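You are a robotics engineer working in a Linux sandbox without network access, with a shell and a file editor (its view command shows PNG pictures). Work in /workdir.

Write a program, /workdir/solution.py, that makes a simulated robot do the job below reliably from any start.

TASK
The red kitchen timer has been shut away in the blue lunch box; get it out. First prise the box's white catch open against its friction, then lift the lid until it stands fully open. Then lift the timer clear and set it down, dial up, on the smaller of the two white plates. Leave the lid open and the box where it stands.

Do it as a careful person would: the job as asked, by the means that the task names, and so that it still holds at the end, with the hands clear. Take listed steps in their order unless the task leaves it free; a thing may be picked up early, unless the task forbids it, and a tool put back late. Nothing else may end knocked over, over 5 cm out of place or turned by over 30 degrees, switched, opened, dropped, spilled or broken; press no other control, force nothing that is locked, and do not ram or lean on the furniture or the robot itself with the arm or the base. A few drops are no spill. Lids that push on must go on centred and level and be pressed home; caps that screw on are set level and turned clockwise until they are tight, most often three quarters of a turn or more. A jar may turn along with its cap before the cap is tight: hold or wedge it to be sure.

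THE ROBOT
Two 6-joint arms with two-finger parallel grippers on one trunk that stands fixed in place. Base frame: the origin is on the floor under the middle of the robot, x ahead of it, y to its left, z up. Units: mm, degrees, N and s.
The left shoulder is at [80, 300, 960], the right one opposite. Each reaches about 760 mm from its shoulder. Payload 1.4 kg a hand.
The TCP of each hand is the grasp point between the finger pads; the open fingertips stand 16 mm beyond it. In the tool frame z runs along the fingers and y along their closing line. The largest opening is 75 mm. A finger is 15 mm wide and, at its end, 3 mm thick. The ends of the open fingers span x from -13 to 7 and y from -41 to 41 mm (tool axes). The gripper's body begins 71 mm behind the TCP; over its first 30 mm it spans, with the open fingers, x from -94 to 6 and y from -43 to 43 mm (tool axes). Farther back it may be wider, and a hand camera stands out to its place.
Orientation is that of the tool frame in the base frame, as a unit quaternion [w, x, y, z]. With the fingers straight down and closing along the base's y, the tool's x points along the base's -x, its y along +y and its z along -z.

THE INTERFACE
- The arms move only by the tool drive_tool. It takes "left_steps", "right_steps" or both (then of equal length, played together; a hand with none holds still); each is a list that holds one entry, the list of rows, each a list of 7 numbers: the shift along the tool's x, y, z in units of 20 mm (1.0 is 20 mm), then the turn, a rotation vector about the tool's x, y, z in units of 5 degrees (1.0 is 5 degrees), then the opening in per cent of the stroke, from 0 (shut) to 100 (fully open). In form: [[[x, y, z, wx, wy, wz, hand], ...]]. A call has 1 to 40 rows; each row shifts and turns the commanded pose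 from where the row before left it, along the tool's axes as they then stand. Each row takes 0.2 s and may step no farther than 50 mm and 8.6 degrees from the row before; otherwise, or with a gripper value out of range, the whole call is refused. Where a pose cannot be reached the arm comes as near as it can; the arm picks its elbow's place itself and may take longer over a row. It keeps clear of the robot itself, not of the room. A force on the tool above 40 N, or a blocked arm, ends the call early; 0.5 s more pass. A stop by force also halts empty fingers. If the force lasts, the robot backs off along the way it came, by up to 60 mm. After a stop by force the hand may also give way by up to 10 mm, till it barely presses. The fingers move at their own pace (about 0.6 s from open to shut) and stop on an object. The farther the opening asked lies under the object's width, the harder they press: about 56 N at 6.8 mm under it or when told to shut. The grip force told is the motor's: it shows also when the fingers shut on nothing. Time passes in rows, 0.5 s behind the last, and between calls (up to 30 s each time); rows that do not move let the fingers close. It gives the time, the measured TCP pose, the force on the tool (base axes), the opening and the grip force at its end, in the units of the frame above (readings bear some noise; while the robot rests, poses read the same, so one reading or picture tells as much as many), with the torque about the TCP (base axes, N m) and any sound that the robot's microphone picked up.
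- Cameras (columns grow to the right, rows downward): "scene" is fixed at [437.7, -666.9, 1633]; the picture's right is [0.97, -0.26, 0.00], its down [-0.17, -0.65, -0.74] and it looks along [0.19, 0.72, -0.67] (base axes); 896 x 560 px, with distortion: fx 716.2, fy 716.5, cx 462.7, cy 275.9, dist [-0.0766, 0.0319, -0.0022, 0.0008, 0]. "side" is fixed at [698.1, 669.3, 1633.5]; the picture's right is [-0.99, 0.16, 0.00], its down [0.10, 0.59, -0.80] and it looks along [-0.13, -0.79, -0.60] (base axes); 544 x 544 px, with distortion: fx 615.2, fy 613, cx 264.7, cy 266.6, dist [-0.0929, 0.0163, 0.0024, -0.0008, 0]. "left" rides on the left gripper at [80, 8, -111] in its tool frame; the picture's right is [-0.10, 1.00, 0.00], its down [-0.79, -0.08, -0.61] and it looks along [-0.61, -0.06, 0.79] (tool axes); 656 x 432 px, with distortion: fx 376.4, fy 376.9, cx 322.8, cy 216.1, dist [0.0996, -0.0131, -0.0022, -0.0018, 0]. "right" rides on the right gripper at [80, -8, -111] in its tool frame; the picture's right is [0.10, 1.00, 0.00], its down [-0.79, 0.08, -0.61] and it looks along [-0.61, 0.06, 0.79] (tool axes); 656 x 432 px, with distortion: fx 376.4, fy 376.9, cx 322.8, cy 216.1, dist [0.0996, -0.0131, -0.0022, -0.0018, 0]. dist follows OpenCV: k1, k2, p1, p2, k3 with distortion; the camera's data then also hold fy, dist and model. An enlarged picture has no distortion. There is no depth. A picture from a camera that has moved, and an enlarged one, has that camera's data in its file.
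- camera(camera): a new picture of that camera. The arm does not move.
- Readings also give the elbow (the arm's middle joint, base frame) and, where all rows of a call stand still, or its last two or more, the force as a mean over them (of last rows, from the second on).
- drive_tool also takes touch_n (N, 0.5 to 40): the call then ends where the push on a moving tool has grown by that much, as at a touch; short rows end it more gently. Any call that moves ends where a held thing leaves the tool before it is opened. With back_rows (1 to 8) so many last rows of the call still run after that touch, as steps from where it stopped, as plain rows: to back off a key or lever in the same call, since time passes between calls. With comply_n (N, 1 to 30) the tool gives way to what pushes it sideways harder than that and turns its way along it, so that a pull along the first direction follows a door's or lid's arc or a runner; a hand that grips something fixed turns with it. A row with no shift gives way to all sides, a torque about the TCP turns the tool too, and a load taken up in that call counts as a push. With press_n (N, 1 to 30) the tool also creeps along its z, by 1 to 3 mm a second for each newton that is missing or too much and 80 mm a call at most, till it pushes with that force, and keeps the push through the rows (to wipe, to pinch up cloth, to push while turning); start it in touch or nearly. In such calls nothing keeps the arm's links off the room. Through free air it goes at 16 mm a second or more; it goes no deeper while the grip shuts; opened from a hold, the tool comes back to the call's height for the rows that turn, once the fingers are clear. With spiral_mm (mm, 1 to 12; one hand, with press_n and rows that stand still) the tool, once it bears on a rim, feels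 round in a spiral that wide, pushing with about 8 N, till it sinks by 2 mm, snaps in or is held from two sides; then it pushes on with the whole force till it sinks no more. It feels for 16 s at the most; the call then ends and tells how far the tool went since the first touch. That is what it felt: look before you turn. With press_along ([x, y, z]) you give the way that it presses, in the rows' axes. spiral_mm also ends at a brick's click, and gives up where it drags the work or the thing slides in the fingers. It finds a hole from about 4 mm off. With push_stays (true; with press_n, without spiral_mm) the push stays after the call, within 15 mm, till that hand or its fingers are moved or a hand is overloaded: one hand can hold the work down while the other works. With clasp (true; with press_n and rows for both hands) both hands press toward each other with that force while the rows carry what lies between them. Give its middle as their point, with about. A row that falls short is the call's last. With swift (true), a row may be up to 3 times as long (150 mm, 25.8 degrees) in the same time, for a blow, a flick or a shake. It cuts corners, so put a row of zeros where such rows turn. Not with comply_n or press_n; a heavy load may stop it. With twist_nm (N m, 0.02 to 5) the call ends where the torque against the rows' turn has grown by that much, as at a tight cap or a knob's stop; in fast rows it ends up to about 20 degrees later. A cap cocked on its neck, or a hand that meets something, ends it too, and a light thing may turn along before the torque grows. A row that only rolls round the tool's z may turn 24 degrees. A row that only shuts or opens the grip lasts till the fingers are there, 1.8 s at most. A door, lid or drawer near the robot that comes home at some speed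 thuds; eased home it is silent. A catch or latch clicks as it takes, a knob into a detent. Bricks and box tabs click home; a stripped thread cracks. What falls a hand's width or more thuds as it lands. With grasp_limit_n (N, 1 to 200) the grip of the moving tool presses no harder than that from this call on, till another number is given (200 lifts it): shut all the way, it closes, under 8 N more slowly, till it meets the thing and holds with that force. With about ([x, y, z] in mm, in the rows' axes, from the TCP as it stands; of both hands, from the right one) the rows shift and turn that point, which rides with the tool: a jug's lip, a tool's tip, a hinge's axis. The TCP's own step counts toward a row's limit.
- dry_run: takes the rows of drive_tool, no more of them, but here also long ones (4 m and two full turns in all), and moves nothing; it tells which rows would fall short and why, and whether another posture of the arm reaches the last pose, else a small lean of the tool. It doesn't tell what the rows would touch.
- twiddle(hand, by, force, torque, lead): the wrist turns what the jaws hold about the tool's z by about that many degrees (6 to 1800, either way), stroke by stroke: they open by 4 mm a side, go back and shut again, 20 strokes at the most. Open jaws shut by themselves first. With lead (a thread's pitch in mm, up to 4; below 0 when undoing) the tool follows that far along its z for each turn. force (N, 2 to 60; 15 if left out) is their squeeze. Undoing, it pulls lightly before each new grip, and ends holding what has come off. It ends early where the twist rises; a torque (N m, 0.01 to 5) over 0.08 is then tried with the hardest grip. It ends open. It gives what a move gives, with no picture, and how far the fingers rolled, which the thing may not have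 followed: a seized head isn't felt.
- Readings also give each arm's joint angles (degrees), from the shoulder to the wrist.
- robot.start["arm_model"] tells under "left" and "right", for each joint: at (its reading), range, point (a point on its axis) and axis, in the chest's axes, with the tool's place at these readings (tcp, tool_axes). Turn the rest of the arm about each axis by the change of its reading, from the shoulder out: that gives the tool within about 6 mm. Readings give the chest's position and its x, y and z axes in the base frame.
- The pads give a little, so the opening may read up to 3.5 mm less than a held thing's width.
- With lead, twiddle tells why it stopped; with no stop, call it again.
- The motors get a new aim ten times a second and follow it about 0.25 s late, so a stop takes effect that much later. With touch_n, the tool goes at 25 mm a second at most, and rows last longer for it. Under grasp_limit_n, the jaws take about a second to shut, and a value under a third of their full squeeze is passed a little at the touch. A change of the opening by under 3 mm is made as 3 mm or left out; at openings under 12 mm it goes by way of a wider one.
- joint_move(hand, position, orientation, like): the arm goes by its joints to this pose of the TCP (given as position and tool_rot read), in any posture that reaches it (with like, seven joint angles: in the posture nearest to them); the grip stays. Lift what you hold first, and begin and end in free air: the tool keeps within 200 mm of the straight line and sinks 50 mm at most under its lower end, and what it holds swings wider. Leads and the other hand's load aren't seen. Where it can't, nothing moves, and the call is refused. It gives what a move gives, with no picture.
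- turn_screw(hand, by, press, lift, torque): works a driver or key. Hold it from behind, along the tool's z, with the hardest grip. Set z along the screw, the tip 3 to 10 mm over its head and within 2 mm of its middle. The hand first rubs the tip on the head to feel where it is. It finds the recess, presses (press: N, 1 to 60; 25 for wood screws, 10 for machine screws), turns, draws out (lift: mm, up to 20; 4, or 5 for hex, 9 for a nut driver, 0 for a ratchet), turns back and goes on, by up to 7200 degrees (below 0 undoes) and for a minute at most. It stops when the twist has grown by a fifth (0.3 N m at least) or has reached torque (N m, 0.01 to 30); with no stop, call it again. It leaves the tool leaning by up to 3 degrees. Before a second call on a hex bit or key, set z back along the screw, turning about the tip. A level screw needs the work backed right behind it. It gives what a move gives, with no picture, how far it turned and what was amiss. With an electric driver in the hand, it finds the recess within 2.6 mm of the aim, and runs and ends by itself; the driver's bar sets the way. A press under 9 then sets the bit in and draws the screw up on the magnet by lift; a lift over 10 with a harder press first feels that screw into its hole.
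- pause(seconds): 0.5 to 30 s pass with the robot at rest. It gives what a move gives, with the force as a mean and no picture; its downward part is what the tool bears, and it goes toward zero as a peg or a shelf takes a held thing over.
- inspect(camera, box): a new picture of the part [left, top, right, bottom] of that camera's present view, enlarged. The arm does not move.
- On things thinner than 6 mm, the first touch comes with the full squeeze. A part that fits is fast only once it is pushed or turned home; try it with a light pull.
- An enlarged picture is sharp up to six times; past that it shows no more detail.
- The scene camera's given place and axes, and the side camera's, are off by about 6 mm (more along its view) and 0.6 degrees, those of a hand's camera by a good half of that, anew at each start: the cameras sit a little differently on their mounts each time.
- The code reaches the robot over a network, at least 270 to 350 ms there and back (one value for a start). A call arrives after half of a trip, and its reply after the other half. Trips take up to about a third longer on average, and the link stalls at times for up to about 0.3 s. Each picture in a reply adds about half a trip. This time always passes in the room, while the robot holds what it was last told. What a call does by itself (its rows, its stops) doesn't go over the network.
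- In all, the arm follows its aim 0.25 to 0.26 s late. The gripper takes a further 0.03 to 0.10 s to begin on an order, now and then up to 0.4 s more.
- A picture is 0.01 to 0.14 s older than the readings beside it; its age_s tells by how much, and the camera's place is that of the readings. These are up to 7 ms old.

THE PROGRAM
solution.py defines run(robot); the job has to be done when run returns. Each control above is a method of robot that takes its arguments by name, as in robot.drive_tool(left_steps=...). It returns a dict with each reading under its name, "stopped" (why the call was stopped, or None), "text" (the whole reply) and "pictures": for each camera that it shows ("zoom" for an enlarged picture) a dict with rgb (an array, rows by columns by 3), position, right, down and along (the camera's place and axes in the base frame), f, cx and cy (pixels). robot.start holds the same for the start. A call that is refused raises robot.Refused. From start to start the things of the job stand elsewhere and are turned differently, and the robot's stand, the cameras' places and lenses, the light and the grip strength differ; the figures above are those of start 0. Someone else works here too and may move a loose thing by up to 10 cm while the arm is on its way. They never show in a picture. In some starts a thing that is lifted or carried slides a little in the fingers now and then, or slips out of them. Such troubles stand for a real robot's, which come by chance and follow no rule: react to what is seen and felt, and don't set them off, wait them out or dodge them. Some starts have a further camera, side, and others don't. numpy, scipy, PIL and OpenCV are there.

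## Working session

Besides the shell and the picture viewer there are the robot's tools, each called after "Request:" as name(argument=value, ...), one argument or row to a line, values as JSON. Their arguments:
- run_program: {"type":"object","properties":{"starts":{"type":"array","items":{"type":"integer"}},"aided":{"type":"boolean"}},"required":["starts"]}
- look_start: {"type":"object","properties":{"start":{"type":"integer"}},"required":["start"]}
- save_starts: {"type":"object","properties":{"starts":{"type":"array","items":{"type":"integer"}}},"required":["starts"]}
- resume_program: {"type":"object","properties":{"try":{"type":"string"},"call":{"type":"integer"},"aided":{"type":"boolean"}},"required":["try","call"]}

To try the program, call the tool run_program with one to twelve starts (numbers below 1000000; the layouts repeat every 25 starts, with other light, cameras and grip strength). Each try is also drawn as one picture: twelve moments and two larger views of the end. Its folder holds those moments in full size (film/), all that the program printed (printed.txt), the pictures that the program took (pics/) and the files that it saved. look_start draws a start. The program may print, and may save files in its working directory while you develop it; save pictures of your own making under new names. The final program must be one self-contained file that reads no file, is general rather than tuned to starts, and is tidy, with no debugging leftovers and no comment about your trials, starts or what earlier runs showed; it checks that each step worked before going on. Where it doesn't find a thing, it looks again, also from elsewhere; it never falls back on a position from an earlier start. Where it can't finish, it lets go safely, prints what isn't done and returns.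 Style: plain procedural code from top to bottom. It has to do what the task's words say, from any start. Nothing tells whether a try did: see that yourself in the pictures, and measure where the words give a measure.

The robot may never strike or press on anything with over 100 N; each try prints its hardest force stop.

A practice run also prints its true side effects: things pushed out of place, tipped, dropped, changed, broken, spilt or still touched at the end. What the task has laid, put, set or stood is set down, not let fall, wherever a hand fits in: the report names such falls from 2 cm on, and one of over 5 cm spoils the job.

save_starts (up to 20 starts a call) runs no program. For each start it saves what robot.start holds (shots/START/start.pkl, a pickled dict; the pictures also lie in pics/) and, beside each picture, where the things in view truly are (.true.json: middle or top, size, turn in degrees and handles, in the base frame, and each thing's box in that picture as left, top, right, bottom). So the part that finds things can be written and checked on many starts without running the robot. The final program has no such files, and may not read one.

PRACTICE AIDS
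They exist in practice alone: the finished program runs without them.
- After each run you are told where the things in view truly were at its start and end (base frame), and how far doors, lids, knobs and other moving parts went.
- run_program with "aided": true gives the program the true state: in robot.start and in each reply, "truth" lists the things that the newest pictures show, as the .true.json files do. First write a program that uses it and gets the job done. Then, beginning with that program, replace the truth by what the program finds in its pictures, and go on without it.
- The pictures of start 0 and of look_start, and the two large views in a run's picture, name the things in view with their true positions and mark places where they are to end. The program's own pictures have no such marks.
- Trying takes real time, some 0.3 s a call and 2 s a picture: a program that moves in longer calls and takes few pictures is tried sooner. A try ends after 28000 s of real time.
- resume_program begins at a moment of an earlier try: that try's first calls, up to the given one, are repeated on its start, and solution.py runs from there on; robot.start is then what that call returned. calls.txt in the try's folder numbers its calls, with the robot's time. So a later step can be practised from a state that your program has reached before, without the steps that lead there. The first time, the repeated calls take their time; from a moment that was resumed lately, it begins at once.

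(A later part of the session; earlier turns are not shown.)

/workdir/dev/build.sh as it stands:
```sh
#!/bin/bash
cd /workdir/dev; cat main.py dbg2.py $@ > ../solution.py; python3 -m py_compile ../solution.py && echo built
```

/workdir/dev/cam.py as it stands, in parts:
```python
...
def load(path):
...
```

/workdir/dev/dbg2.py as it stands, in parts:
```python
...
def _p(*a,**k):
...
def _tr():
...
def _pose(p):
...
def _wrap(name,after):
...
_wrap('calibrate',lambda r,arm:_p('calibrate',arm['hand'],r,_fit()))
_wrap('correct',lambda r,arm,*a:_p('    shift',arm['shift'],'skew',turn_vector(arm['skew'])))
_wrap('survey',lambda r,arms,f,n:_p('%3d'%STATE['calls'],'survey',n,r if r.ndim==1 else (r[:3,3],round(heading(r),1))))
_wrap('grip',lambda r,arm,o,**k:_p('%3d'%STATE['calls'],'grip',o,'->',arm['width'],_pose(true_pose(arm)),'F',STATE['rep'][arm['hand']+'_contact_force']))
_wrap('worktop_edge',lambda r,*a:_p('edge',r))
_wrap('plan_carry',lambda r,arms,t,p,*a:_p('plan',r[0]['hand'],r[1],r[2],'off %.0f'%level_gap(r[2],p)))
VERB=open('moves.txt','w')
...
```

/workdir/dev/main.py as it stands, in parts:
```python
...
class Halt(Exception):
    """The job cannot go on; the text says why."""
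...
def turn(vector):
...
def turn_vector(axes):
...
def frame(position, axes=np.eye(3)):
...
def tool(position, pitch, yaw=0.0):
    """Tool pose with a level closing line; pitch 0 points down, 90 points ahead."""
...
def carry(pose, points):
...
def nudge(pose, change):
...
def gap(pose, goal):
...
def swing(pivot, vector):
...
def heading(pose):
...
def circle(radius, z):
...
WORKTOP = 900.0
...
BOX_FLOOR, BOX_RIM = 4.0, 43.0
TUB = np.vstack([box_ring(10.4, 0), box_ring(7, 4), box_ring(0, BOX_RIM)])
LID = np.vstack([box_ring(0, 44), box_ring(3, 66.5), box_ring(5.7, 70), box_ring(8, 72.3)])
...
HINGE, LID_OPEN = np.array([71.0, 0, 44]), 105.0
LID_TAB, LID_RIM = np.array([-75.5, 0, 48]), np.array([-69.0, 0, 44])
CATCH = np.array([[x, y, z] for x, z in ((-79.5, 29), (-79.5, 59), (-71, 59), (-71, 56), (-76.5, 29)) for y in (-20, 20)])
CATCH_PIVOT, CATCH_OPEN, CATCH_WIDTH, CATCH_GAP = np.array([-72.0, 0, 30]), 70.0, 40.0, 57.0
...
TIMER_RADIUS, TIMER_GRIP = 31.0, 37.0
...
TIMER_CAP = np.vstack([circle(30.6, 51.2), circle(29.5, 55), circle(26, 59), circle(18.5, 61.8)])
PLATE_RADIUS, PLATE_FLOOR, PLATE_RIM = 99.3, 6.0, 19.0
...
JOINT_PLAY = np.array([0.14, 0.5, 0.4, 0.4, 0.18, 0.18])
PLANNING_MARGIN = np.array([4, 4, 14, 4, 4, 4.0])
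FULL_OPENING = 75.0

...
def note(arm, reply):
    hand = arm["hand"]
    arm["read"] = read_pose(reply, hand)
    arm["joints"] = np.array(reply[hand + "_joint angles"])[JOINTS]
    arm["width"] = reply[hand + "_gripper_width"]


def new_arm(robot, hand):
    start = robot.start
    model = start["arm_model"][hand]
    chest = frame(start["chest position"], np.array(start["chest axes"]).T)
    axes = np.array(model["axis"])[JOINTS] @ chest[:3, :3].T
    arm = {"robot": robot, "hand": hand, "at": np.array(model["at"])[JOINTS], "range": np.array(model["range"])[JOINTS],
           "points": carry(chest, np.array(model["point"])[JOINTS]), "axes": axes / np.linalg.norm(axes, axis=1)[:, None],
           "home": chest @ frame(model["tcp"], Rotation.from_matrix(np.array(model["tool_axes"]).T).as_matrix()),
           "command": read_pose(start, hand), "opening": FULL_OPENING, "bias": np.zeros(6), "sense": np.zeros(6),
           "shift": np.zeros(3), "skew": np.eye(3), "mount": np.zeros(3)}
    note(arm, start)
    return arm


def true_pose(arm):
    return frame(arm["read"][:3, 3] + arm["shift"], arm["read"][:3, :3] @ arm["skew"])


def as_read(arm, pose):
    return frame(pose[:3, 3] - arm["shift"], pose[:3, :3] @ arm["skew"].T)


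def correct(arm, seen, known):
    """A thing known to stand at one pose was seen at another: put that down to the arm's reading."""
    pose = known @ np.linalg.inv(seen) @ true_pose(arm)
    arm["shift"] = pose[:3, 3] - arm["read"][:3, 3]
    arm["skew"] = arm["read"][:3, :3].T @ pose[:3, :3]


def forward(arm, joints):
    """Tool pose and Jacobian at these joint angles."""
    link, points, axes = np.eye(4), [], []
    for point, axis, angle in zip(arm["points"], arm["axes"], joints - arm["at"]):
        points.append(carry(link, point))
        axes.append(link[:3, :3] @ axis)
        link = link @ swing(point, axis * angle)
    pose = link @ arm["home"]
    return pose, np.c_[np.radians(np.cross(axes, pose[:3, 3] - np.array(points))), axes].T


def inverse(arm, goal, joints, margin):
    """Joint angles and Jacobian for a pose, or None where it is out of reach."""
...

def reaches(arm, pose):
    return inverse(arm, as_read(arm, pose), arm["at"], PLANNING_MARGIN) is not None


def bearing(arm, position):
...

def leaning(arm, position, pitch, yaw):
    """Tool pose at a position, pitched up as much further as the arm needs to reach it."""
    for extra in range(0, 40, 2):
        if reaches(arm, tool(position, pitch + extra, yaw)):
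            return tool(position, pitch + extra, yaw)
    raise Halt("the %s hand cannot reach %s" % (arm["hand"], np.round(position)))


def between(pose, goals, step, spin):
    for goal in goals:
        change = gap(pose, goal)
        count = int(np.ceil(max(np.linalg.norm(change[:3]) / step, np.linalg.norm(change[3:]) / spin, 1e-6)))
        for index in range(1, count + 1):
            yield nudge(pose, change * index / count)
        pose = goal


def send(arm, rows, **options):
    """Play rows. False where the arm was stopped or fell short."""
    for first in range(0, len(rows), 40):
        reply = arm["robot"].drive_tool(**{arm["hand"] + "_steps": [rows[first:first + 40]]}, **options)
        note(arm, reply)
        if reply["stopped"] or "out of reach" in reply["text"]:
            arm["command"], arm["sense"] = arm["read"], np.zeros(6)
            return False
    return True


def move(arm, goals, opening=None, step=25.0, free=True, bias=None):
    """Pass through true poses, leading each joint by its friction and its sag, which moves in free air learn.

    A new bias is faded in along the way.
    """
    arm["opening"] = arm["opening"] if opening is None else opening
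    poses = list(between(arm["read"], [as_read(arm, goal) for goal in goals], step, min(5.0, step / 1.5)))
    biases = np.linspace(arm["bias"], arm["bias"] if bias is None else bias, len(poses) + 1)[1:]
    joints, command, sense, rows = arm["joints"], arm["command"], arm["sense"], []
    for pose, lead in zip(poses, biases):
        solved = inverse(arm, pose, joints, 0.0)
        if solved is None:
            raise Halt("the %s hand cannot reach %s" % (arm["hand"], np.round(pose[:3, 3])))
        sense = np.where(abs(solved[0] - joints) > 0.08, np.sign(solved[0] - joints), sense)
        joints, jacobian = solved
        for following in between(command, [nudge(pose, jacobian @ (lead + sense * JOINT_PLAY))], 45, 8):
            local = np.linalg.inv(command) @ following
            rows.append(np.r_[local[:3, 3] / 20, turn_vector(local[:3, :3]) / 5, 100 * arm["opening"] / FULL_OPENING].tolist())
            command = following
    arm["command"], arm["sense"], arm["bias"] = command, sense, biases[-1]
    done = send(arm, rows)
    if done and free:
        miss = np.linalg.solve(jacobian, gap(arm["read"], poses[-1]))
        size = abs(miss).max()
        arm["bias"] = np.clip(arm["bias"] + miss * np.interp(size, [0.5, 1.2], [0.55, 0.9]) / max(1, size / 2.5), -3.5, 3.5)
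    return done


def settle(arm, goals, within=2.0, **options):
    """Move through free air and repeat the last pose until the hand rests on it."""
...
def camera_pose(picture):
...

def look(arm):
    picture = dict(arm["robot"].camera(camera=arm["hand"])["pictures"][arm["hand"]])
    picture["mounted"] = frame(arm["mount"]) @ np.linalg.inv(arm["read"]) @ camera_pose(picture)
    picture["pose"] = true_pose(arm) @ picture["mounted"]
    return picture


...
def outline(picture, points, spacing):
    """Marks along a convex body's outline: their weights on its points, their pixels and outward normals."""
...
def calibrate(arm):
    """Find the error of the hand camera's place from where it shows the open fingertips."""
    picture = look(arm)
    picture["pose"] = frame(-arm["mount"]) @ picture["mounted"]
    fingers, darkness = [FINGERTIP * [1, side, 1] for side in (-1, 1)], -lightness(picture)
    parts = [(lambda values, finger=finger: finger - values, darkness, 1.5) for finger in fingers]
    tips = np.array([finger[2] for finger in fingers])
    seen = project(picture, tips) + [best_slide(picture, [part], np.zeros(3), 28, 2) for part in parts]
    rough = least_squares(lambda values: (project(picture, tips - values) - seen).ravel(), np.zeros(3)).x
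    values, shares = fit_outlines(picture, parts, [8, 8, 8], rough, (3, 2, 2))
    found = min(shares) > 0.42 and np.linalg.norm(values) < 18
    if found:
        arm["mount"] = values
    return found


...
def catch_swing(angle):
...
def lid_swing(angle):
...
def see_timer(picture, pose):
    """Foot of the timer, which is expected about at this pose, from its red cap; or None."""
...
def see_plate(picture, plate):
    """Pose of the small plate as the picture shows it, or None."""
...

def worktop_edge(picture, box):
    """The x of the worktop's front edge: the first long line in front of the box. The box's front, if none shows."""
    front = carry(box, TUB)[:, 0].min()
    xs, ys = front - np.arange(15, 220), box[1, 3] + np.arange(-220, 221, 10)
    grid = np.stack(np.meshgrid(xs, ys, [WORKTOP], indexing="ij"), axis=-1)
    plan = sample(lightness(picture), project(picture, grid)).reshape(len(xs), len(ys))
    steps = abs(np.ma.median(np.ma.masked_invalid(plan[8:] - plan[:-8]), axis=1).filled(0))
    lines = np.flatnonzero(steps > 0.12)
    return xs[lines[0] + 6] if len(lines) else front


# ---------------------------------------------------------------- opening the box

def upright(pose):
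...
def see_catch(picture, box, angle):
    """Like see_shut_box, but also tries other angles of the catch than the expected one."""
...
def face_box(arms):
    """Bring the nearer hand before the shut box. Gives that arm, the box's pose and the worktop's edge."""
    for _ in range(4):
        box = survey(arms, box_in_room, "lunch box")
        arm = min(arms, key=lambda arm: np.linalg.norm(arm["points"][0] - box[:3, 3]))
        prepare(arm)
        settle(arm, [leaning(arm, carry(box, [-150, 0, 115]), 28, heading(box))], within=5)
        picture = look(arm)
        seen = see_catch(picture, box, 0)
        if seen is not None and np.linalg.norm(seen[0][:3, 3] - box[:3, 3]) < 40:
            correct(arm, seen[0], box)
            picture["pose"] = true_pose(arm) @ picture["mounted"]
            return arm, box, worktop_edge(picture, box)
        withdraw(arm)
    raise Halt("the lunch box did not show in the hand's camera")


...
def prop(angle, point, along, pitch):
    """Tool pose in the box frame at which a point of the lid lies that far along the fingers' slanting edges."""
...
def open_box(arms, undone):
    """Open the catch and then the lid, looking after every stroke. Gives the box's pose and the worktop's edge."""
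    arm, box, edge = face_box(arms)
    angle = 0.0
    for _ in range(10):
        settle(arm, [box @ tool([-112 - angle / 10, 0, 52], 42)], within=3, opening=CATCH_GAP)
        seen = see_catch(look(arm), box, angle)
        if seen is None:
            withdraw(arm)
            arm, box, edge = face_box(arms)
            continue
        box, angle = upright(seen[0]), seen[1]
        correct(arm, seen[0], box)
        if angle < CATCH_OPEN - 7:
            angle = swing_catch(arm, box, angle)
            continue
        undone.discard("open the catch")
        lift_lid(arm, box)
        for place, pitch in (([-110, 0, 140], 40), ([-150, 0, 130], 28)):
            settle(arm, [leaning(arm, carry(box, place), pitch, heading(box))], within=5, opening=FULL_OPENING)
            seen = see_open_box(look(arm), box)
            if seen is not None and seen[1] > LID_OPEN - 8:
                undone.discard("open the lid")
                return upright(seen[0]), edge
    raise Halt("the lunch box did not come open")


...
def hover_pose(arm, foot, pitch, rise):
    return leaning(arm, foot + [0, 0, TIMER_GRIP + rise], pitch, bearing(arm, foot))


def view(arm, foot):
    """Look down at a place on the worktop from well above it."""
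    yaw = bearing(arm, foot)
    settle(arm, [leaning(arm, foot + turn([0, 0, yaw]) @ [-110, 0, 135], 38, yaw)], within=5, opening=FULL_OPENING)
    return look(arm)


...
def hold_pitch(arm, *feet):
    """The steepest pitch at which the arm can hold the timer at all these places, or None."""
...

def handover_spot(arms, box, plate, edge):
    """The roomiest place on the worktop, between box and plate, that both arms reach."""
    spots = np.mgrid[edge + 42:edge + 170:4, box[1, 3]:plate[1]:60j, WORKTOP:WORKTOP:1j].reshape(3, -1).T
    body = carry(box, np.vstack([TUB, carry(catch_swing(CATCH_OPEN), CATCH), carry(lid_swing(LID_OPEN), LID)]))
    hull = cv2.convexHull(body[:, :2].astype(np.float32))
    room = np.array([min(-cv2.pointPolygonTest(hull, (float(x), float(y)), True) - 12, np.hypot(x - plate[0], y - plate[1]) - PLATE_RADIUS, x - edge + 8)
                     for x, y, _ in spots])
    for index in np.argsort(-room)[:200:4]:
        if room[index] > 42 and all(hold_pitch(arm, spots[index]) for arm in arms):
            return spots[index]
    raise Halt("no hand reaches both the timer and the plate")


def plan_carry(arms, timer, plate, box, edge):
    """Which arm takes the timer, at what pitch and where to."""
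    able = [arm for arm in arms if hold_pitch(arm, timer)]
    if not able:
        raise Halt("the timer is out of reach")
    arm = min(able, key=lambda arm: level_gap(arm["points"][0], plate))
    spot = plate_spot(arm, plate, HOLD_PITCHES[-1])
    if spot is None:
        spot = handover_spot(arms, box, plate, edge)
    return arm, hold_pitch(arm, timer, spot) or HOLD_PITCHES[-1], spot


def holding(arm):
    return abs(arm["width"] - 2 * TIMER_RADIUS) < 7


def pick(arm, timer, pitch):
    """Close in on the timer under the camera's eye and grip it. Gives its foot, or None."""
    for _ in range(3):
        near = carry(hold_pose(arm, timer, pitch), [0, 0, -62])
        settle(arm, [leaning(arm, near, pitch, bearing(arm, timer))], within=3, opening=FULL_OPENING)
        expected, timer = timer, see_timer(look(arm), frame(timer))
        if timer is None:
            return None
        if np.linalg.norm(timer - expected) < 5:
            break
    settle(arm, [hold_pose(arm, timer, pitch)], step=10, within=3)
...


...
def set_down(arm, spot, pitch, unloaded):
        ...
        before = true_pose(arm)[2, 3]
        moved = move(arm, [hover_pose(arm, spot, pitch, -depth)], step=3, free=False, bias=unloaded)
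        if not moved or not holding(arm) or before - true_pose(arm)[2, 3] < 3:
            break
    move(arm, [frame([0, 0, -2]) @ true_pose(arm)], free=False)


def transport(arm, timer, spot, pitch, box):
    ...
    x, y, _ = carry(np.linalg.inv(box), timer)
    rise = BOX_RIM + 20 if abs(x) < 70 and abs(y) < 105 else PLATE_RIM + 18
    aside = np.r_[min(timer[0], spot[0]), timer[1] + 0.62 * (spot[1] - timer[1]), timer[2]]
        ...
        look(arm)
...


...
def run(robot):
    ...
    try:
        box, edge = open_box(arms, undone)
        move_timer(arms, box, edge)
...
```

```bash
cd /workdir; for s in 4 3; do tail -8 runs/010_start$s/dbg.txt | tr -s ' '; tail -13 runs/010_start$s/moves.txt | head -11 | tr -s ' '; done; cd dev; python3 - <<'E'
from main import *
import pickle
ims=[]
for run,tg in (('4','r56'),('3','r82'),('5','r61')):
    for tag,p,e in pickle.load(open(f'../runs/010_start{run}/log.pkl','rb')):
        if tag==tg:
            im=p['rgb'][:,:,::-1].copy(); name,a,r=e['fits'][-1]
            for P,c in ((TIMER_CAP+r,(0,255,0)),(carry(a[0],TIMER_CAP),(255,0,0))):
                for u,v in outline(p,P,4)[1]: cv2.circle(im,(int(u),int(v)),1,c,-1)
            ims.append(im[::-1,::-1][100:,100:560]); print(p['age_s'] if 'age_s' in p else p.keys())
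cv2.imwrite('/tmp/a.png',np.hstack(ims))
E
```

```text
plan right 58 [601.6 116.8 906. ] off 0
 38 see_timer ok [-7.9 -4.7 -4.5] [86] [ 616.7 -180.5 903.1] 
 41 see_timer ok [-0.3 0.1 0. ] [89] [ 616.4 -180.4 903.1] 
 43 grip 0 -> 60.8 [ 617.8 -181.1 943.6] p58 y12 F [-2.5, 0.2, -0.6]
 53 grip 75.0 -> 74.9 [605.2 117.6 952.6] p60 y37 F [-0.6, 0.0, 0.0]
 56 see_timer ok [ 6. 7.4 -25.3] [89] [607.6 124.2 880.7] 
 57 survey small plate [600.9 117. 900. ]
calls 59 time 97.2
 40 r goal [ 565.3 -191.5 972.9] p58 y12 miss [ 0.8 -0.4 1.4 0.1 -0.2 0.1] bias [-0.3 -0.3 0. 0.1 -0.3 -0.2] q [ 11.8 16.3 104.6 2.9 88.9 -4.2] F [3.8, 0.1, 0.0] w 74.6
 42 r goal [ 616.4 -180.4 940.1] p58 y12 miss [-0.6 -1.6 1.8 0.1 -0.5 -0.1] bias [-0.2 0. -0.5 0.5 -0.2 -0.1] q [11.8 28.9 94.5 0.3 88.9 -4.2] F [-6.2, -0.5, -0.1] w 74.6
 44 r goal [ 616.4 -180.4 1003.1] p58 y12 miss [ -7.2 -2.6 -18. -0.8 3.5 0.1] bias [-0. -0.8 -0.7 -1.7 0. 0.1] q [11.8 27.3 84. 16.4 88.9 -4.3] F [-4.2, -0.7, -6.1] w 60.8
 45 r goal [ 616.4 -180.4 1003.1] p58 y12 miss [ 0.1 -0.3 -5.2 -0.3 0.8 -0.4] bias [-0.1 -1.2 -0.5 -2. -0.2 -0. ] q [12. 26.9 83.7 14.4 89.4 -4. ] F [5.1, 1.0, -1.6] w 60.8
 47 r goal [ 601.6 3.9 1003.1] p58 y29 miss [-1.1 1.1 6.1 0.3 -0.2 0.4] bias [-0.1 -1. -0.2 -2.3 -0. 0. ] q [29.5 38.8 63.1 21.8 88.9 -4. ] F [-4.5, -3.1, -4.5] w 60.8
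 49 r goal [601.6 116.8 977. ] p58 y38 miss [-0. -2.4 -9.8 -1. 0.9 -0.3] bias [-0. -2. 0.7 -3.3 -0.3 0.1] q [37.7 66.5 20.8 38.1 89.6 -4.1] F [1.1, 0.2, -1.4] w 60.8
 50 r goal [601.6 116.8 940. ] p58 y38 miss [ 3.3 0.8 8.8 0.6 -0.8 -0.4] bias [-0.2 0. -0.5 0.5 -0.2 -0.1] q [37.7 60.7 38. 24.3 89.5 -3.8] F [-2.6, -2.8, -1.1] w 60.8
 51 r goal [601.6 116.8 933. ] p58 y38 miss [ 3.5 1.4 16. 1.1 -1.5 -0.4] bias [-0.2 0. -0.5 0.5 -0.2 -0.1] q [37.8 59.7 40.6 21.9 89.6 -3.8] F [7.1, 4.5, 3.6] w 60.8
 52 r goal [605.1 118.2 947. ] p60 y37 miss [ 0.5 -0.7 2.6 0.2 -0.2 -0. ] bias [-0.2 0. -0.5 0.5 -0.2 -0.1] q [37.6 59.4 41. 21.6 89.5 -3.8] F [9.8, 7.5, 2.0] w 60.8
 54 r goal [560.5 83.5 985.2] p60 y37 miss [ 1.4 -0.2 -2.9 -0.4 0.4 -0. ] bias [-0.1 -0.6 0.3 -0.1 -0.1 -0.1] q [37.6 41.2 66. 15.5 89.5 -3.8] F [9.4, 7.3, 1.3] w 74.9
 55 r goal [ 514.4 49.7 1041. ] p42 y38 miss [-1.1 -2.6 0.3 -0.3 0.6 -0.2] bias [ 0.1 -1.5 2.5 -2. -0. -0.2] q [37.6 51.4 22.7 66.6 89.2 -3.8] F [-5.0, -3.7, -2.8] w 74.9
plan right 58 [654.3 75.3 906. ] off 6
 63 see_timer ok [-12.1 -3.4 3.2] [70] [ 676.1 -195.9 908.9] 
 65 see_timer ok [0.4 0.2 0.2] [65] [ 676.5 -195.6 909.1] 
 68 grip 0 -> 60.9 [ 676.8 -196.6 948. ] p58 y10 F [-5.9, -0.6, -0.8]
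 79 grip 75.0 -> 74.9 [660.7 80. 957.5] p64 y32 F [7.4, 4.8, 1.5]
 82 see_timer ok [20.9 5.8 17.8] [84] [675.1 81.1 923.8] 
 83 survey small plate [659.4 78.6 900. ]
calls 85 time 127.8
 67 r goal [ 676.5 -195.6 946.1] p58 y10 miss [ 0.2 -1.1 1.5 -0. -0.3 0.1] bias [-0.2 0.2 -0.2 0. -0. 0.2] q [ 9.4 39.9 76. 1.3 88.4 -0.9] F [-8.1, -1.4, -1.4] w 74.5
 69 r goal [ 676.5 -195.6 1009.1] p58 y10 miss [ -5.5 -2.1 -25. -0.6 3.3 -0.2] bias [-0.1 -0.5 -1.8 -0.7 -0.1 0.2] q [ 9.4 39.4 65.8 15.7 88.6 -0.8] F [-0.9, -0.2, -5.1] w 60.9
 70 r goal [ 676.5 -195.6 1009.1] p58 y10 miss [ 1.9 -1.9 -0.2 -0.1 0.1 -0.2] bias [ 0. -0.9 -1.1 -1.1 -0.1 0.3] q [ 9.3 39.1 63.1 15.5 88.5 -0.8] F [5.8, 0.5, -2.1] w 60.9
 72 r goal [ 654.3 -27.6 1009.1] p58 y25 miss [-3.2 1.1 4. 0.2 0.2 -0. ] bias [-0.1 -0.5 -1.2 -1.4 -0.2 0.1] q [24.5 47.1 48.4 22. 88.3 -0.5] F [-10.3, -5.0, -4.4] w 60.9
 74 r goal [654.3 75.3 977. ] p62 y32 miss [ 0.2 -1. 6. 0.2 -0.7 -0.4] bias [-0.1 0.5 -2.4 -0.6 -0.5 0.1] q [32. 63.1 29.3 20.3 88.7 -0.8] F [-4.2, -2.6, -2.4] w 60.9
 75 r goal [654.3 75.3 940. ] p58 y32 miss [ 4.7 2.9 19.1 1.8 -2.8 -0.2] bias [-0.2 0.2 -0.2 0. -0. 0.2] q [32.1 68.1 23.8 22.2 88.6 -0.8] F [6.8, 4.6, 4.5] w 60.9
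 76 r goal [654.3 75.3 933. ] p58 y32 miss [ 4.9 2.7 22.3 2.2 -3.1 -0.4] bias [-0.2 0.2 -0.2 0. -0. 0.2] q [32. 66. 29.2 18.4 88.7 -0.4] F [-8.9, -6.1, 0.1] w 60.9
 77 r goal [654.3 75.3 926. ] p58 y32 miss [ 6.1 3.5 29.8 2.8 -3.6 -0.4] bias [-0.2 0.2 -0.2 0. -0. 0.2] q [32. 65.5 30.8 16.5 88.5 -0.2] F [7.6, 5.3, 6.9] w 60.9
 78 r goal [660.3 78.9 953.8] p63 y32 miss [ 1.2 1.7 4.4 0.6 -0.8 -0.2] bias [-0.2 0.2 -0.2 0. -0. 0.2] q [32.1 65. 32. 14.8 88.7 0. ] F [10.6, 6.2, 2.9] w 60.9
 80 r goal [611.3 49.1 986.3] p64 y32 miss [-0.2 0.9 -4.3 0.1 0.6 -0. ] bias [-0.2 -0. -0.1 -0.1 0. 0. ] q [32.2 43.2 66.5 2.3 88.9 -0.1] F [8.0, 4.9, 0.6] w 74.9
 81 r goal [ 561.3 16.6 1041. ] p44 y32 miss [-1.1 1. 1.8 0.6 -0.5 0. ] bias [-0.2 1.1 -2.4 1.3 0. -0.1] q [32.1 48.3 29.6 52.9 88.3 -0.6] F [-5.9, -4.2, -3.7] w 74.9
0.054
0.015
0.038
```

View /tmp/a.png

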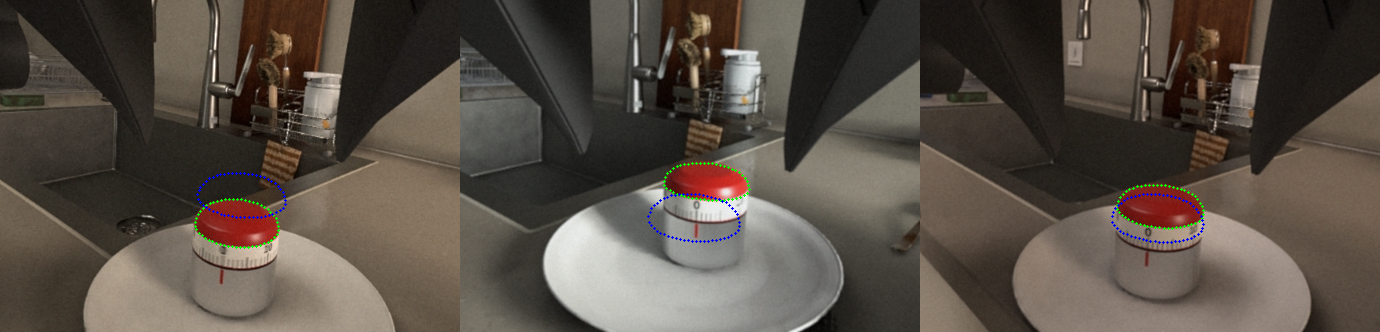

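```bash
cd /workdir/dev; cat > x1.py <<'E'

import pickle
def run(robot):
    np.set_printoptions(precision=1,suppress=True,linewidth=200)
    s=robot.start
    if 'arm_model' not in s: s['arm_model']=MODEL
    arm=new_arm(robot,'right'); arm['mount']=np.array([4.7,2.9,-0.9])
    foot=np.array([602.,128,906]); yaw=bearing(arm,foot)
    def shot(tag):
        p=look(arm); t=see_timer(p,frame(foot)); pl=see_plate(p,np.array([593,115,900.]))
        print(tag,arm['joints'],'timer',None if t is None else t-foot,'plate',None if pl is None else gap(frame([593,115,900.]),pl),'moved',gap(arm['read'],camera_pose(p)@np.linalg.inv(frame(-arm['mount'])@p['mounted']))[:3])
    shot('as is'); robot.pause(seconds=1); shot('again')
    for back,up,pitch in ((140,135,42),(110,135,48),(110,100,42),(110,135,42),(150,110,30),(110,135,42)):
        settle(arm,[tool(foot+turn([0,0,yaw])@[-back,0,up],pitch,yaw)],within=5); shot((back,up,pitch))
E
python3 - <<'E'
import pickle,numpy as np
s=pickle.load(open('/workdir/shots/4/start.pkl','rb'))
open('/workdir/dev/model.py','w').write('\nMODEL='+repr(s['arm_model'])+'\n')
E
cat main.py model.py x1.py > ../solution.py
```

```text
(no output)
```

Request:
resume_program(
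  try="010_start4",
  call=55,
)

```text
start 4: the program crashed; ended at 104 s after 14 calls; force stops 0; side effects: none; picture: runs/013_start4/film.png
truly, at the start (base frame, mm): lunch box catch middle [544.0, -170.0, 944.0], turned to 0.0 degrees (shut 0.0, open 70.0); lunch box lid middle [617.0, -170.0, 967.0], turned to -0.0 degrees (shut 0.0, open 105.0); crumby side plate middle [593.0, 115.0, 910.0], turned -102.0 degrees; lunch box middle [620.0, -170.0, 921.0], turned -90.0 degrees; cutlery unit drawer middle [748.0, -130.0, 777.0], slid to 0.0 (shut 0.0, open 565.0); used mug middle [785.0, -425.0, 947.0], turned 110.0 degrees
truly, at the end (base frame, mm): lunch box catch middle [534.0, -174.0, 931.0], turned to 70.0 degrees (shut 0.0, open 70.0); lunch box lid middle [732.0, -173.0, 1010.0], turned to 105.0 degrees (shut 0.0, open 105.0); kitchen timer middle [602.0, 128.0, 923.0], turned -65.0 degrees; crumby side plate middle [593.0, 115.0, 910.0], turned -102.0 degrees; dial middle [602.0, 128.0, 954.0], turned to 0.2 degrees (shut 0.0, open 355.0); lunch box middle [620.0, -173.0, 921.0], turned -90.0 degrees; used teaspoon middle [810.0, -40.0, 907.0], turned -10.0 degrees; cutlery unit drawer middle [748.0, -130.0, 777.0], slid to 0.0 (shut 0.0, open 565.0)
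truly, parts that move: lunch box catch turns from 0 (shut) to 70 (open) degrees: 0 at the start, 0 to 70 on the way, 70 at the end; lunch box lid turns from 0 (shut) to 105 (open) degrees: -0 at the start, -0 to 105 on the way, 105 at the end; cutlery unit drawer slides from 0 (shut) to 565 (open) mm: 0 at the start, 0 to 0 on the way, 0 at the end; dial turns from 0 (shut) to 355 (open) degrees: 0.2 at the start, 0.2 to 0.2 on the way, 0.2 at the end
as is [37.6 51.4 22.7 66.6 89.2 -3.8] timer [ -0.1   0.8 -40.1] plate [-10.4 -13.4 -30.4  -3.8   2.4  -0. ] moved [-0.  0.  0.]
again [37.6 51.4 22.7 66.6 89.2 -3.8] timer [-1.9 -1.8 -3.7] plate [ 1.3 -2.7 -3.4 -1.4 -0.1 -0. ] moved [-0.  0.  0.]
(140, 135, 42) [38.4 38.4 46.6 53.1 90.  -0.2] timer [-1.8 -3.1 -5.8] plate [ 1.2 -4.5 -5.3 -1.6 -0.2 -0. ] moved [-0.  0.  0.]
(110, 135, 48) [38.2 40.2 47.6 44.3 90.   0.1] timer [ 2.1 -6.7 -4.6] plate [ 6.  -7.9 -4.2 -2.  -0.5  0. ] moved [ 0. -0.  0.]
(110, 100, 42) [38.1 46.9 39.6 51.5 89.6  0. ] timer [ 0.7 -5.  -4.4] plate [ 4.4 -5.9 -4.  -1.7 -0.1  0. ] moved [ 0. -0.  0.]
Traceback (most recent call last):
  File "solution.py", line 873, in run
    settle(arm,[tool(foot+turn([0,0,yaw])@[-back,0,up],pitch,yaw)],within=5); shot((back,up,pitch))
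    ~~~~~~^^^^^^^^^^^^^^^^^^^^^^^^^^^^^^^^^^^^^^^^^^^^^^^^^^^^^^^^^^^^^^^^^^
  File "solution.py", line 241, in settle
    done = move(arm, goals, **options)
  File "solution.py", line 223, in move
    raise Halt("the %s hand cannot reach %s" % (arm["hand"], np.round(pose[:3, 3])))
<run_path>.Halt: the right hand cannot reach [ 516.   60. 1041.]
```

```bash
cd /workdir/runs/013_start4; ls pics; for f in $(ls pics/*right.json | head -4); do echo $f; python3 -c "
import json,sys; d=json.load(open('$f')); print({k:d[k] for k in d if k in('position','along','age_s','time_s')})"; done; tail -22 calls.txt | head -14; python3 -c "
import cv2,glob,numpy as np
f=sorted(glob.glob('pics/*right.png')); print(f)
cv2.imwrite('/tmp/a.png',np.hstack([cv2.imread(x)[::-1,::-1] for x in f[:2]]))"
```

```text
071_right.json
071_right.png
073_right.json
073_right.png
079_right.json
079_right.png
083_right.json
083_right.png
086_right.json
086_right.png
pics/071_right.json
{'position': [411.8, -47.6, 1067.1], 'along': [0.6961, 0.6778, -0.2365], 'age_s': 0.03}
pics/073_right.json
{'position': [412.7, -47.1, 1066.8], 'along': [0.6971, 0.6786, -0.2316], 'age_s': 0.047}
pics/079_right.json
{'position': [391.1, -47.9, 1067.2], 'along': [0.7307, 0.6571, -0.1853], 'age_s': 0.051}
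pics/083_right.json
{'position': [414.0, -30.1, 1051.6], 'along': [0.7455, 0.6619, -0.0787], 'age_s': 0.035}
48 75.6 s camera
49 78.4 s drive_tool
50 81.3 s drive_tool
51 83.4 s drive_tool
52 84.5 s drive_tool
53 86.1 s drive_tool
54 88.2 s drive_tool
55 89.9 s drive_tool
56 90.2 s camera
57 92.5 s pause
58 92.8 s camera
59 94.2 s drive_tool
60 95.3 s drive_tool
61 96.3 s drive_tool
['pics/071_right.png', 'pics/073_right.png', 'pics/079_right.png', 'pics/083_right.png', 'pics/086_right.png']
```

View /tmp/a.png

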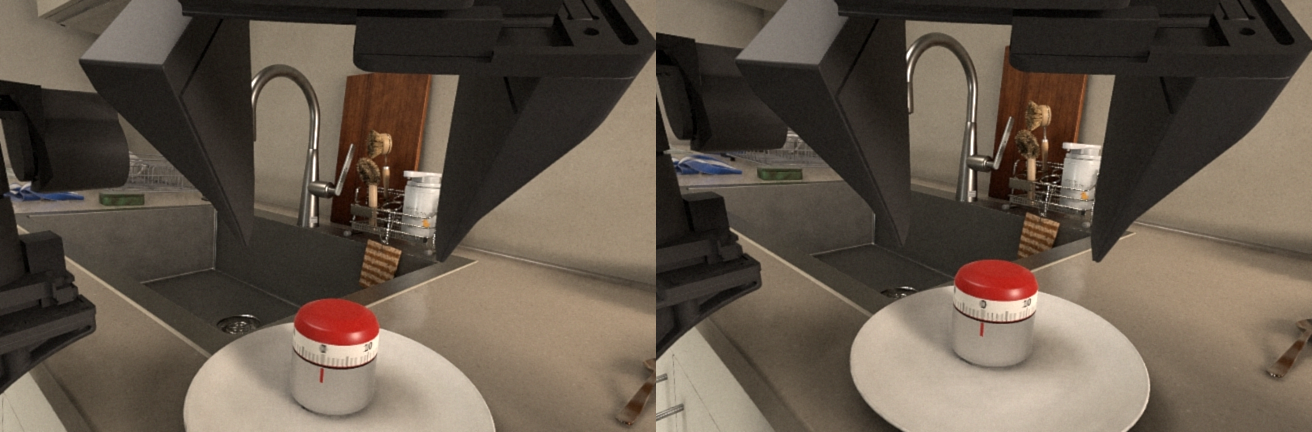

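```bash
cd /workdir/dev; python3 - <<'E'
s=open('main.py').read()
def sub(a,b,n=1):
    global s
    assert s.count(a)>=1,a
    s=s.replace(a,b)
def block(a,b,new):
    global s
    s=s[:s.index(a)]+new+s[s.index(b):]
sub('''"shift": np.zeros(3), "skew": np.eye(3)''','''"shift": np.zeros(3), "skew": np.eye(4)''')
sub('''    arm["width"] = reply[hand + "_gripper_width"]
''','''    arm["width"], arm["squeeze"] = reply[hand + "_gripper_width"], reply[hand + "_gripper_force"]
''')
block("def true_pose(arm)","def forward(",'''def true_pose(arm):
    return frame(arm["shift"]) @ arm["read"] @ arm["skew"]


def as_read(arm, pose):
    return frame(-arm["shift"]) @ pose @ np.linalg.inv(arm["skew"])


def correct(arm, seen, known):
    """A thing known to stand at one pose was seen at another: put that down to a skewed wrist and a shifted arm."""
    pose = known @ np.linalg.inv(seen) @ true_pose(arm)
    wrist = carry(np.linalg.inv(arm["home"]), arm["points"][3])
    arm["skew"] = swing(wrist, turn_vector(arm["read"][:3, :3].T @ pose[:3, :3]))
    arm["shift"] = (pose - arm["read"] @ arm["skew"])[:3, 3]


''')
sub('''def reaches(arm, pose):
    return inverse(arm, as_read(arm, pose), arm["at"], PLANNING_MARGIN) is not None
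''','''def reaches(arm, pose, bend=14):
    """Whether the pose lies within reach with some room at every joint and this much bend left in the elbow."""
    return inverse(arm, as_read(arm, pose), arm["at"], np.array([4, 4, bend, 4, 4, 4.0])) is not None
''')
sub("PLANNING_MARGIN = np.array([4, 4, 14, 4, 4, 4.0])\n","")
sub("def leaning(arm, position, pitch, yaw):","def leaning(arm, position, pitch, yaw, bend=28):")
sub("if reaches(arm, tool(position, pitch + extra, yaw)):","if reaches(arm, tool(position, pitch + extra, yaw), bend):")
sub("TIMER_GRIP + rise], pitch, bearing(arm, foot))","TIMER_GRIP + rise], pitch, bearing(arm, foot), 14)")
block("def between(","def send(",'''def between(pose, goals, step):
    """Evenly spaced poses through the goals, slowing down at the end so that the hand does not swing on."""
    poses = [pose]
    for goal in goals:
        start, change = poses[-1], gap(poses[-1], goal)
        count = int(np.ceil(max(np.linalg.norm(change[:3]) / step, np.linalg.norm(change[3:]) / min(5.0, step / 1.5), 1e-6)))
        poses += [nudge(start, change * index / count) for index in range(1, count + 1)]
    shares = (0.6, 0.9, 1) if len(poses) > 3 else (1,)
    return poses[1:-1] + [nudge(poses[-2], gap(poses[-2], poses[-1]) * share) for share in shares]


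''')
block("def move(arm, goals","    done = send(arm, rows)\n    if done and free",'''def move(arm, goals, opening=None, step=25.0, free=True, bias=None):
    """Pass through true poses, leading each joint by its friction and by a bias that moves in free air learn.

    A bias that is given is faded in along the way.
    """
    arm["opening"] = arm["opening"] if opening is None else opening
    poses = between(arm["read"], [as_read(arm, goal) for goal in goals], step)
    biases = np.linspace(arm["bias"], arm["bias"] if bias is None else bias, len(poses) + 1)[1:]
    joints, command, sense, rows = arm["joints"], arm["command"], arm["sense"], []
    for pose, lead in zip(poses, biases):
        solved = inverse(arm, pose, joints, 0.0)
        if solved is None:
            raise Halt("the %s hand cannot reach %s" % (arm["hand"], np.round(pose[:3, 3])))
        travel, (joints, jacobian) = solved[0] - joints, solved
        sense = np.where(abs(travel) > 0.08, np.sign(travel), sense)
        start, change = command, gap(command, nudge(pose, jacobian @ (lead + sense * JOINT_PLAY)))
        count = int(np.ceil(max(abs(travel).max() / 8, np.linalg.norm(change[:3]) / 45, np.linalg.norm(change[3:]) / 8, 1e-6)))
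        for index in range(1, count + 1):
            following = nudge(start, change * index / count)
            local, command = np.linalg.inv(command) @ following, following
            rows.append(np.r_[local[:3, 3] / 20, turn_vector(local[:3, :3]) / 5, 100 * arm["opening"] / FULL_OPENING].tolist())
    arm["command"], arm["sense"], arm["bias"] = command, sense, biases[-1]
''')
sub('''def look(arm):
''','''def look(arm):
    """A picture of the hand's camera, once the hand has come to rest."""
    note(arm, arm["robot"].pause(seconds=0.6))
''')
sub("    return abs(arm[\"width\"] - 2 * TIMER_RADIUS) < 7","    return abs(arm[\"width\"] - 2 * TIMER_RADIUS) < 10 and arm[\"squeeze\"] > 10")
block("def worktop_edge(","# ---------------------------------------------------------------- opening the box","")
sub('''            picture["pose"] = true_pose(arm) @ picture["mounted"]
            return arm, box, worktop_edge(picture, box)''','''            return arm, box''')
sub('''        picture = look(arm)
        seen = see_catch(picture, box, 0)''','''        seen = see_catch(look(arm), box, 0)''')
sub("Gives that arm, the box's pose and the worktop's edge.","Gives that arm and the box's pose.")
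sub("Gives the box's pose and the worktop's edge.","Gives the box's pose.")
sub("arm, box, edge = face_box","arm, box = face_box")
sub("return upright(seen[0]), edge","return upright(seen[0])")
sub("box, edge = open_box","box = open_box")
sub(", box, edge)",", box)"); sub("plate, edge)","plate)")
block("def handover_spot(","def plan_carry(",'''def handover_spot(arms, box, plate):
    """The roomiest place that both arms reach beside the box, no nearer to the worktop's edge than the box itself."""
    spots = np.mgrid[box[0, 3] - 45:box[0, 3] + 40:4, box[1, 3]:plate[1]:60j, WORKTOP:WORKTOP:1j].reshape(3, -1).T
    body = carry(box, np.vstack([TUB, carry(catch_swing(CATCH_OPEN), CATCH), carry(lid_swing(LID_OPEN), LID)]))
    hull = cv2.convexHull(body[:, :2].astype(np.float32))
    room = np.array([min(-cv2.pointPolygonTest(hull, (float(x), float(y)), True) - 10, np.hypot(x - plate[0], y - plate[1]) - PLATE_RADIUS)
                     for x, y, _ in spots])
    for index in np.argsort(-room)[:200:4]:
        if room[index] > 40 and all(hold_pitch(arm, spots[index]) for arm in arms):
            return spots[index]
    raise Halt("no hand reaches both the timer and the plate")


''')
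sub("@ [-110, 0, 135], 38, yaw)]","@ [-135, 0, 125], 34, yaw)]")
sub("for place, pitch in (([-110, 0, 140], 40), ([-150, 0, 130], 28)):","for place, pitch in (([-135, 0, 130], 34), ([-165, 0, 130], 26)):")
sub("rise = BOX_RIM + 20 if","rise = BOX_RIM + 17 if")
sub('''        if np.linalg.norm(timer - expected) < 5:
            break''','''        if np.linalg.norm(timer - expected) > 30:
            return None
        if np.linalg.norm(timer - expected) < 8:
            break''')
sub("    move(arm, [frame([0, 0, -2]) @ true_pose(arm)], free=False)\n","    move(arm, [frame(true_pose(arm)[:3, 3] - [0, 0, 3], goal[:3, :3])], free=False)\n")
sub("        moved = move(arm, [hover_pose(arm, spot, pitch, -depth)], step=3, free=False, bias=unloaded)\n","        goal = hover_pose(arm, spot, pitch, -depth)\n        moved = move(arm, [goal], step=3, free=False, bias=unloaded)\n")
open('main.py','w').write(s)
s=open('dbg2.py').read()
s=s.replace("_wrap('worktop_edge',lambda r,*a:_p('edge',r))\n","").replace("turn_vector(arm['skew'])","turn_vector(arm['skew'][:3,:3])")
open('dbg2.py','w').write(s)
E
cat > x2.py <<'E'

def lift_lid(arm, box):
    def st(tag):
        arm['robot'].camera(camera='side' if 'side' in arm['robot'].start['pictures'] else 'scene'); _p('   ',tag,_pose(np.linalg.inv(box)@true_pose(arm)),_tr()[:44])
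    under = box @ prop(0, LID_TAB, 20, 55)
    settle(arm, [frame(-10 * box[:3, 0]) @ under], opening=CATCH_GAP); st('pre')
    move(arm, [under], step=4, free=False); st('under')
    path = [prop(angle, LID_TAB, 20, pitch) for angle, pitch in ((5, 55), (10, 56), (18, 72))]
    path += [prop(angle, LID_RIM, np.interp(angle, [25, 45, 65], [12.4, 16, 22]), 80) for angle in (25,30,40,50,60,70,80)]
    for pose in path:
        move(arm, [box @ pose], step=7, free=False); st(pose[:3,3])
    move(arm, [leaning(arm, carry(box, [-20, 0, 170]), 70, heading(box))])
E
./build.sh x2.py
```

```text
built
```

Request:
run_program(
  starts=[3,6,8,7],
  aided=true,
)

```text
start 3: the program ran to its end; ended at 126 s after 79 calls; force stops 1, the hardest at 40 N; side effects: timer tipped; timer/top is still touched; picture: runs/014_start3/film.png
truly, at the start (base frame, mm): lunch box catch middle [594.0, -170.0, 944.0], turned to 0.0 degrees (shut 0.0, open 70.0); lunch box lid middle [667.0, -170.0, 967.0], turned to -0.0 degrees (shut 0.0, open 105.0); crumby side plate middle [665.0, 80.0, 910.0], turned -90.0 degrees; lunch box middle [670.0, -170.0, 921.0], turned -90.0 degrees; cutlery unit drawer middle [798.0, -130.0, 777.0], slid to 0.0 (shut 0.0, open 565.0)
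truly, at the end (base frame, mm): lunch box catch middle [591.0, -171.0, 931.0], turned to 70.0 degrees (shut 0.0, open 70.0); lunch box lid middle [788.0, -167.0, 1010.0], turned to 105.0 degrees (shut 0.0, open 105.0); kitchen timer middle [391.0, -292.0, 955.0], turned -97.0 degrees; crumby side plate middle [665.0, 80.0, 910.0], turned -90.0 degrees; dial middle [411.0, -294.0, 978.0], turned to 0.4 degrees (shut 0.0, open 355.0); lunch box middle [676.0, -169.0, 921.0], turned -89.0 degrees
truly, parts that move: lunch box catch turns from 0 (shut) to 70 (open) degrees: 0 at the start, 0 to 70 on the way, 70 at the end; lunch box lid turns from 0 (shut) to 105 (open) degrees: -0 at the start, -0 to 105 on the way, 105 at the end; cutlery unit drawer slides from 0 (shut) to 565 (open) mm: 0 at the start, 0 to 0 on the way, 0 at the end; dial turns from 0 (shut) to 355 (open) degrees: 0 at the start, 0 to 2.2 on the way, 0.4 at the end
Stopped, as the right hand cannot reach [655.  87. 957.]. Not done: stand the timer on the small plate.

start 6: the program ran to its end; ended at 148 s after 92 calls; force stops 0; side effects: none; picture: runs/014_start6/film.png
truly, at the start (base frame, mm): lunch box catch middle [594.0, -170.0, 944.0], turned to 0.0 degrees (shut 0.0, open 70.0); lunch box lid middle [667.0, -170.0, 967.0], turned to -0.0 degrees (shut 0.0, open 105.0); crumby side plate middle [608.0, 83.0, 910.0], turned 7.0 degrees; lunch box middle [670.0, -170.0, 921.0], turned -90.0 degrees; cutlery unit drawer middle [798.0, -130.0, 777.0], slid to 0.0 (shut 0.0, open 565.0)
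truly, at the end (base frame, mm): lunch box catch middle [592.0, -169.0, 931.0], turned to 70.0 degrees (shut 0.0, open 70.0); lunch box lid middle [790.0, -167.0, 1010.0], turned to 105.0 degrees (shut 0.0, open 105.0); kitchen timer middle [615.0, 93.0, 923.0], turned -65.0 degrees; crumby side plate middle [608.0, 83.0, 910.0], turned 7.0 degrees; dial middle [615.0, 93.0, 954.0], turned to -0.0 degrees (shut 0.0, open 355.0); lunch box middle [678.0, -169.0, 921.0], turned -89.0 degrees
truly, parts that move: lunch box catch turns from 0 (shut) to 70 (open) degrees: 0 at the start, 0 to 70 on the way, 70 at the end; lunch box lid turns from 0 (shut) to 105 (open) degrees: -0 at the start, -0 to 105 on the way, 105 at the end; cutlery unit drawer slides from 0 (shut) to 565 (open) mm: 0 at the start, 0 to 0 on the way, 0 at the end; dial turns from 0 (shut) to 355 (open) degrees: 0 at the start, 0 to 0 on the way, -0 at the end
Done: the lunch box stands open and the timer is on the small plate.

start 8: the program ran to its end; ended at 150 s after 89 calls; force stops 0; side effects: none; picture: runs/014_start8/film.png
truly, at the start (base frame, mm): lunch box catch middle [594.0, -170.0, 944.0], turned to 0.0 degrees (shut 0.0, open 70.0); lunch box lid middle [667.0, -170.0, 967.0], turned to -0.0 degrees (shut 0.0, open 105.0); crumby side plate middle [601.0, 127.0, 910.0], turned 91.0 degrees; lunch box middle [670.0, -170.0, 921.0], turned -90.0 degrees; cutlery unit drawer middle [798.0, -130.0, 777.0], slid to 0.0 (shut 0.0, open 565.0)
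truly, at the end (base frame, mm): lunch box catch middle [593.0, -172.0, 931.0], turned to 70.0 degrees (shut 0.0, open 70.0); lunch box lid middle [790.0, -168.0, 1010.0], turned to 105.0 degrees (shut 0.0, open 105.0); kitchen timer middle [612.0, 139.0, 923.0], turned -63.0 degrees; crumby side plate middle [601.0, 127.0, 910.0], turned 91.0 degrees; dial middle [612.0, 139.0, 954.0], turned to -0.0 degrees (shut 0.0, open 355.0); lunch box middle [679.0, -170.0, 921.0], turned -89.0 degrees
truly, parts that move: lunch box catch turns from 0 (shut) to 70 (open) degrees: 0 at the start, 0 to 70 on the way, 70 at the end; lunch box lid turns from 0 (shut) to 105 (open) degrees: -0 at the start, -0 to 105 on the way, 105 at the end; cutlery unit drawer slides from 0 (shut) to 565 (open) mm: 0 at the start, 0 to 0 on the way, 0 at the end; dial turns from 0 (shut) to 355 (open) degrees: 0 at the start, 0 to 0 on the way, -0 at the end
Done: the lunch box stands open and the timer is on the small plate.

start 7: the program ran to its end; ended at 104 s after 71 calls; force stops 0; side effects: none; picture: runs/014_start7/film.png
truly, at the start (base frame, mm): lunch box catch middle [594.0, -120.0, 944.0], turned to 0.0 degrees (shut 0.0, open 70.0); lunch box lid middle [667.0, -120.0, 967.0], turned to -0.0 degrees (shut 0.0, open 105.0); crumby side plate middle [701.0, 172.0, 910.0], turned 88.0 degrees; lunch box middle [670.0, -120.0, 921.0], turned -90.0 degrees
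truly, at the end (base frame, mm): lunch box catch middle [613.0, -120.0, 931.0], turned to 68.7 degrees (shut 0.0, open 70.0); lunch box lid middle [811.0, -116.0, 1010.0], turned to 105.0 degrees (shut 0.0, open 105.0); kitchen timer middle [699.0, -118.0, 921.0], turned -89.0 degrees; crumby side plate middle [701.0, 172.0, 910.0], turned 88.0 degrees; dial middle [699.0, -118.0, 952.0], turned to 0.0 degrees (shut 0.0, open 355.0); lunch box middle [699.0, -118.0, 921.0], turned -89.0 degrees
truly, parts that move: lunch box catch turns from 0 (shut) to 70 (open) degrees: 0 at the start, 0 to 68.7 on the way, 68.7 at the end; lunch box lid turns from 0 (shut) to 105 (open) degrees: -0 at the start, -0 to 105 on the way, 105 at the end; cutlery unit drawer slides from 0 (shut) to 565 (open) mm: 0 at the start, 0 to 0 on the way, 0 at the end; dial turns from 0 (shut) to 355 (open) degrees: 0 at the start, 0 to 0 on the way, 0 at the end
Stopped, as no hand reaches both the timer and the plate. Not done: stand the timer on the small plate.
```

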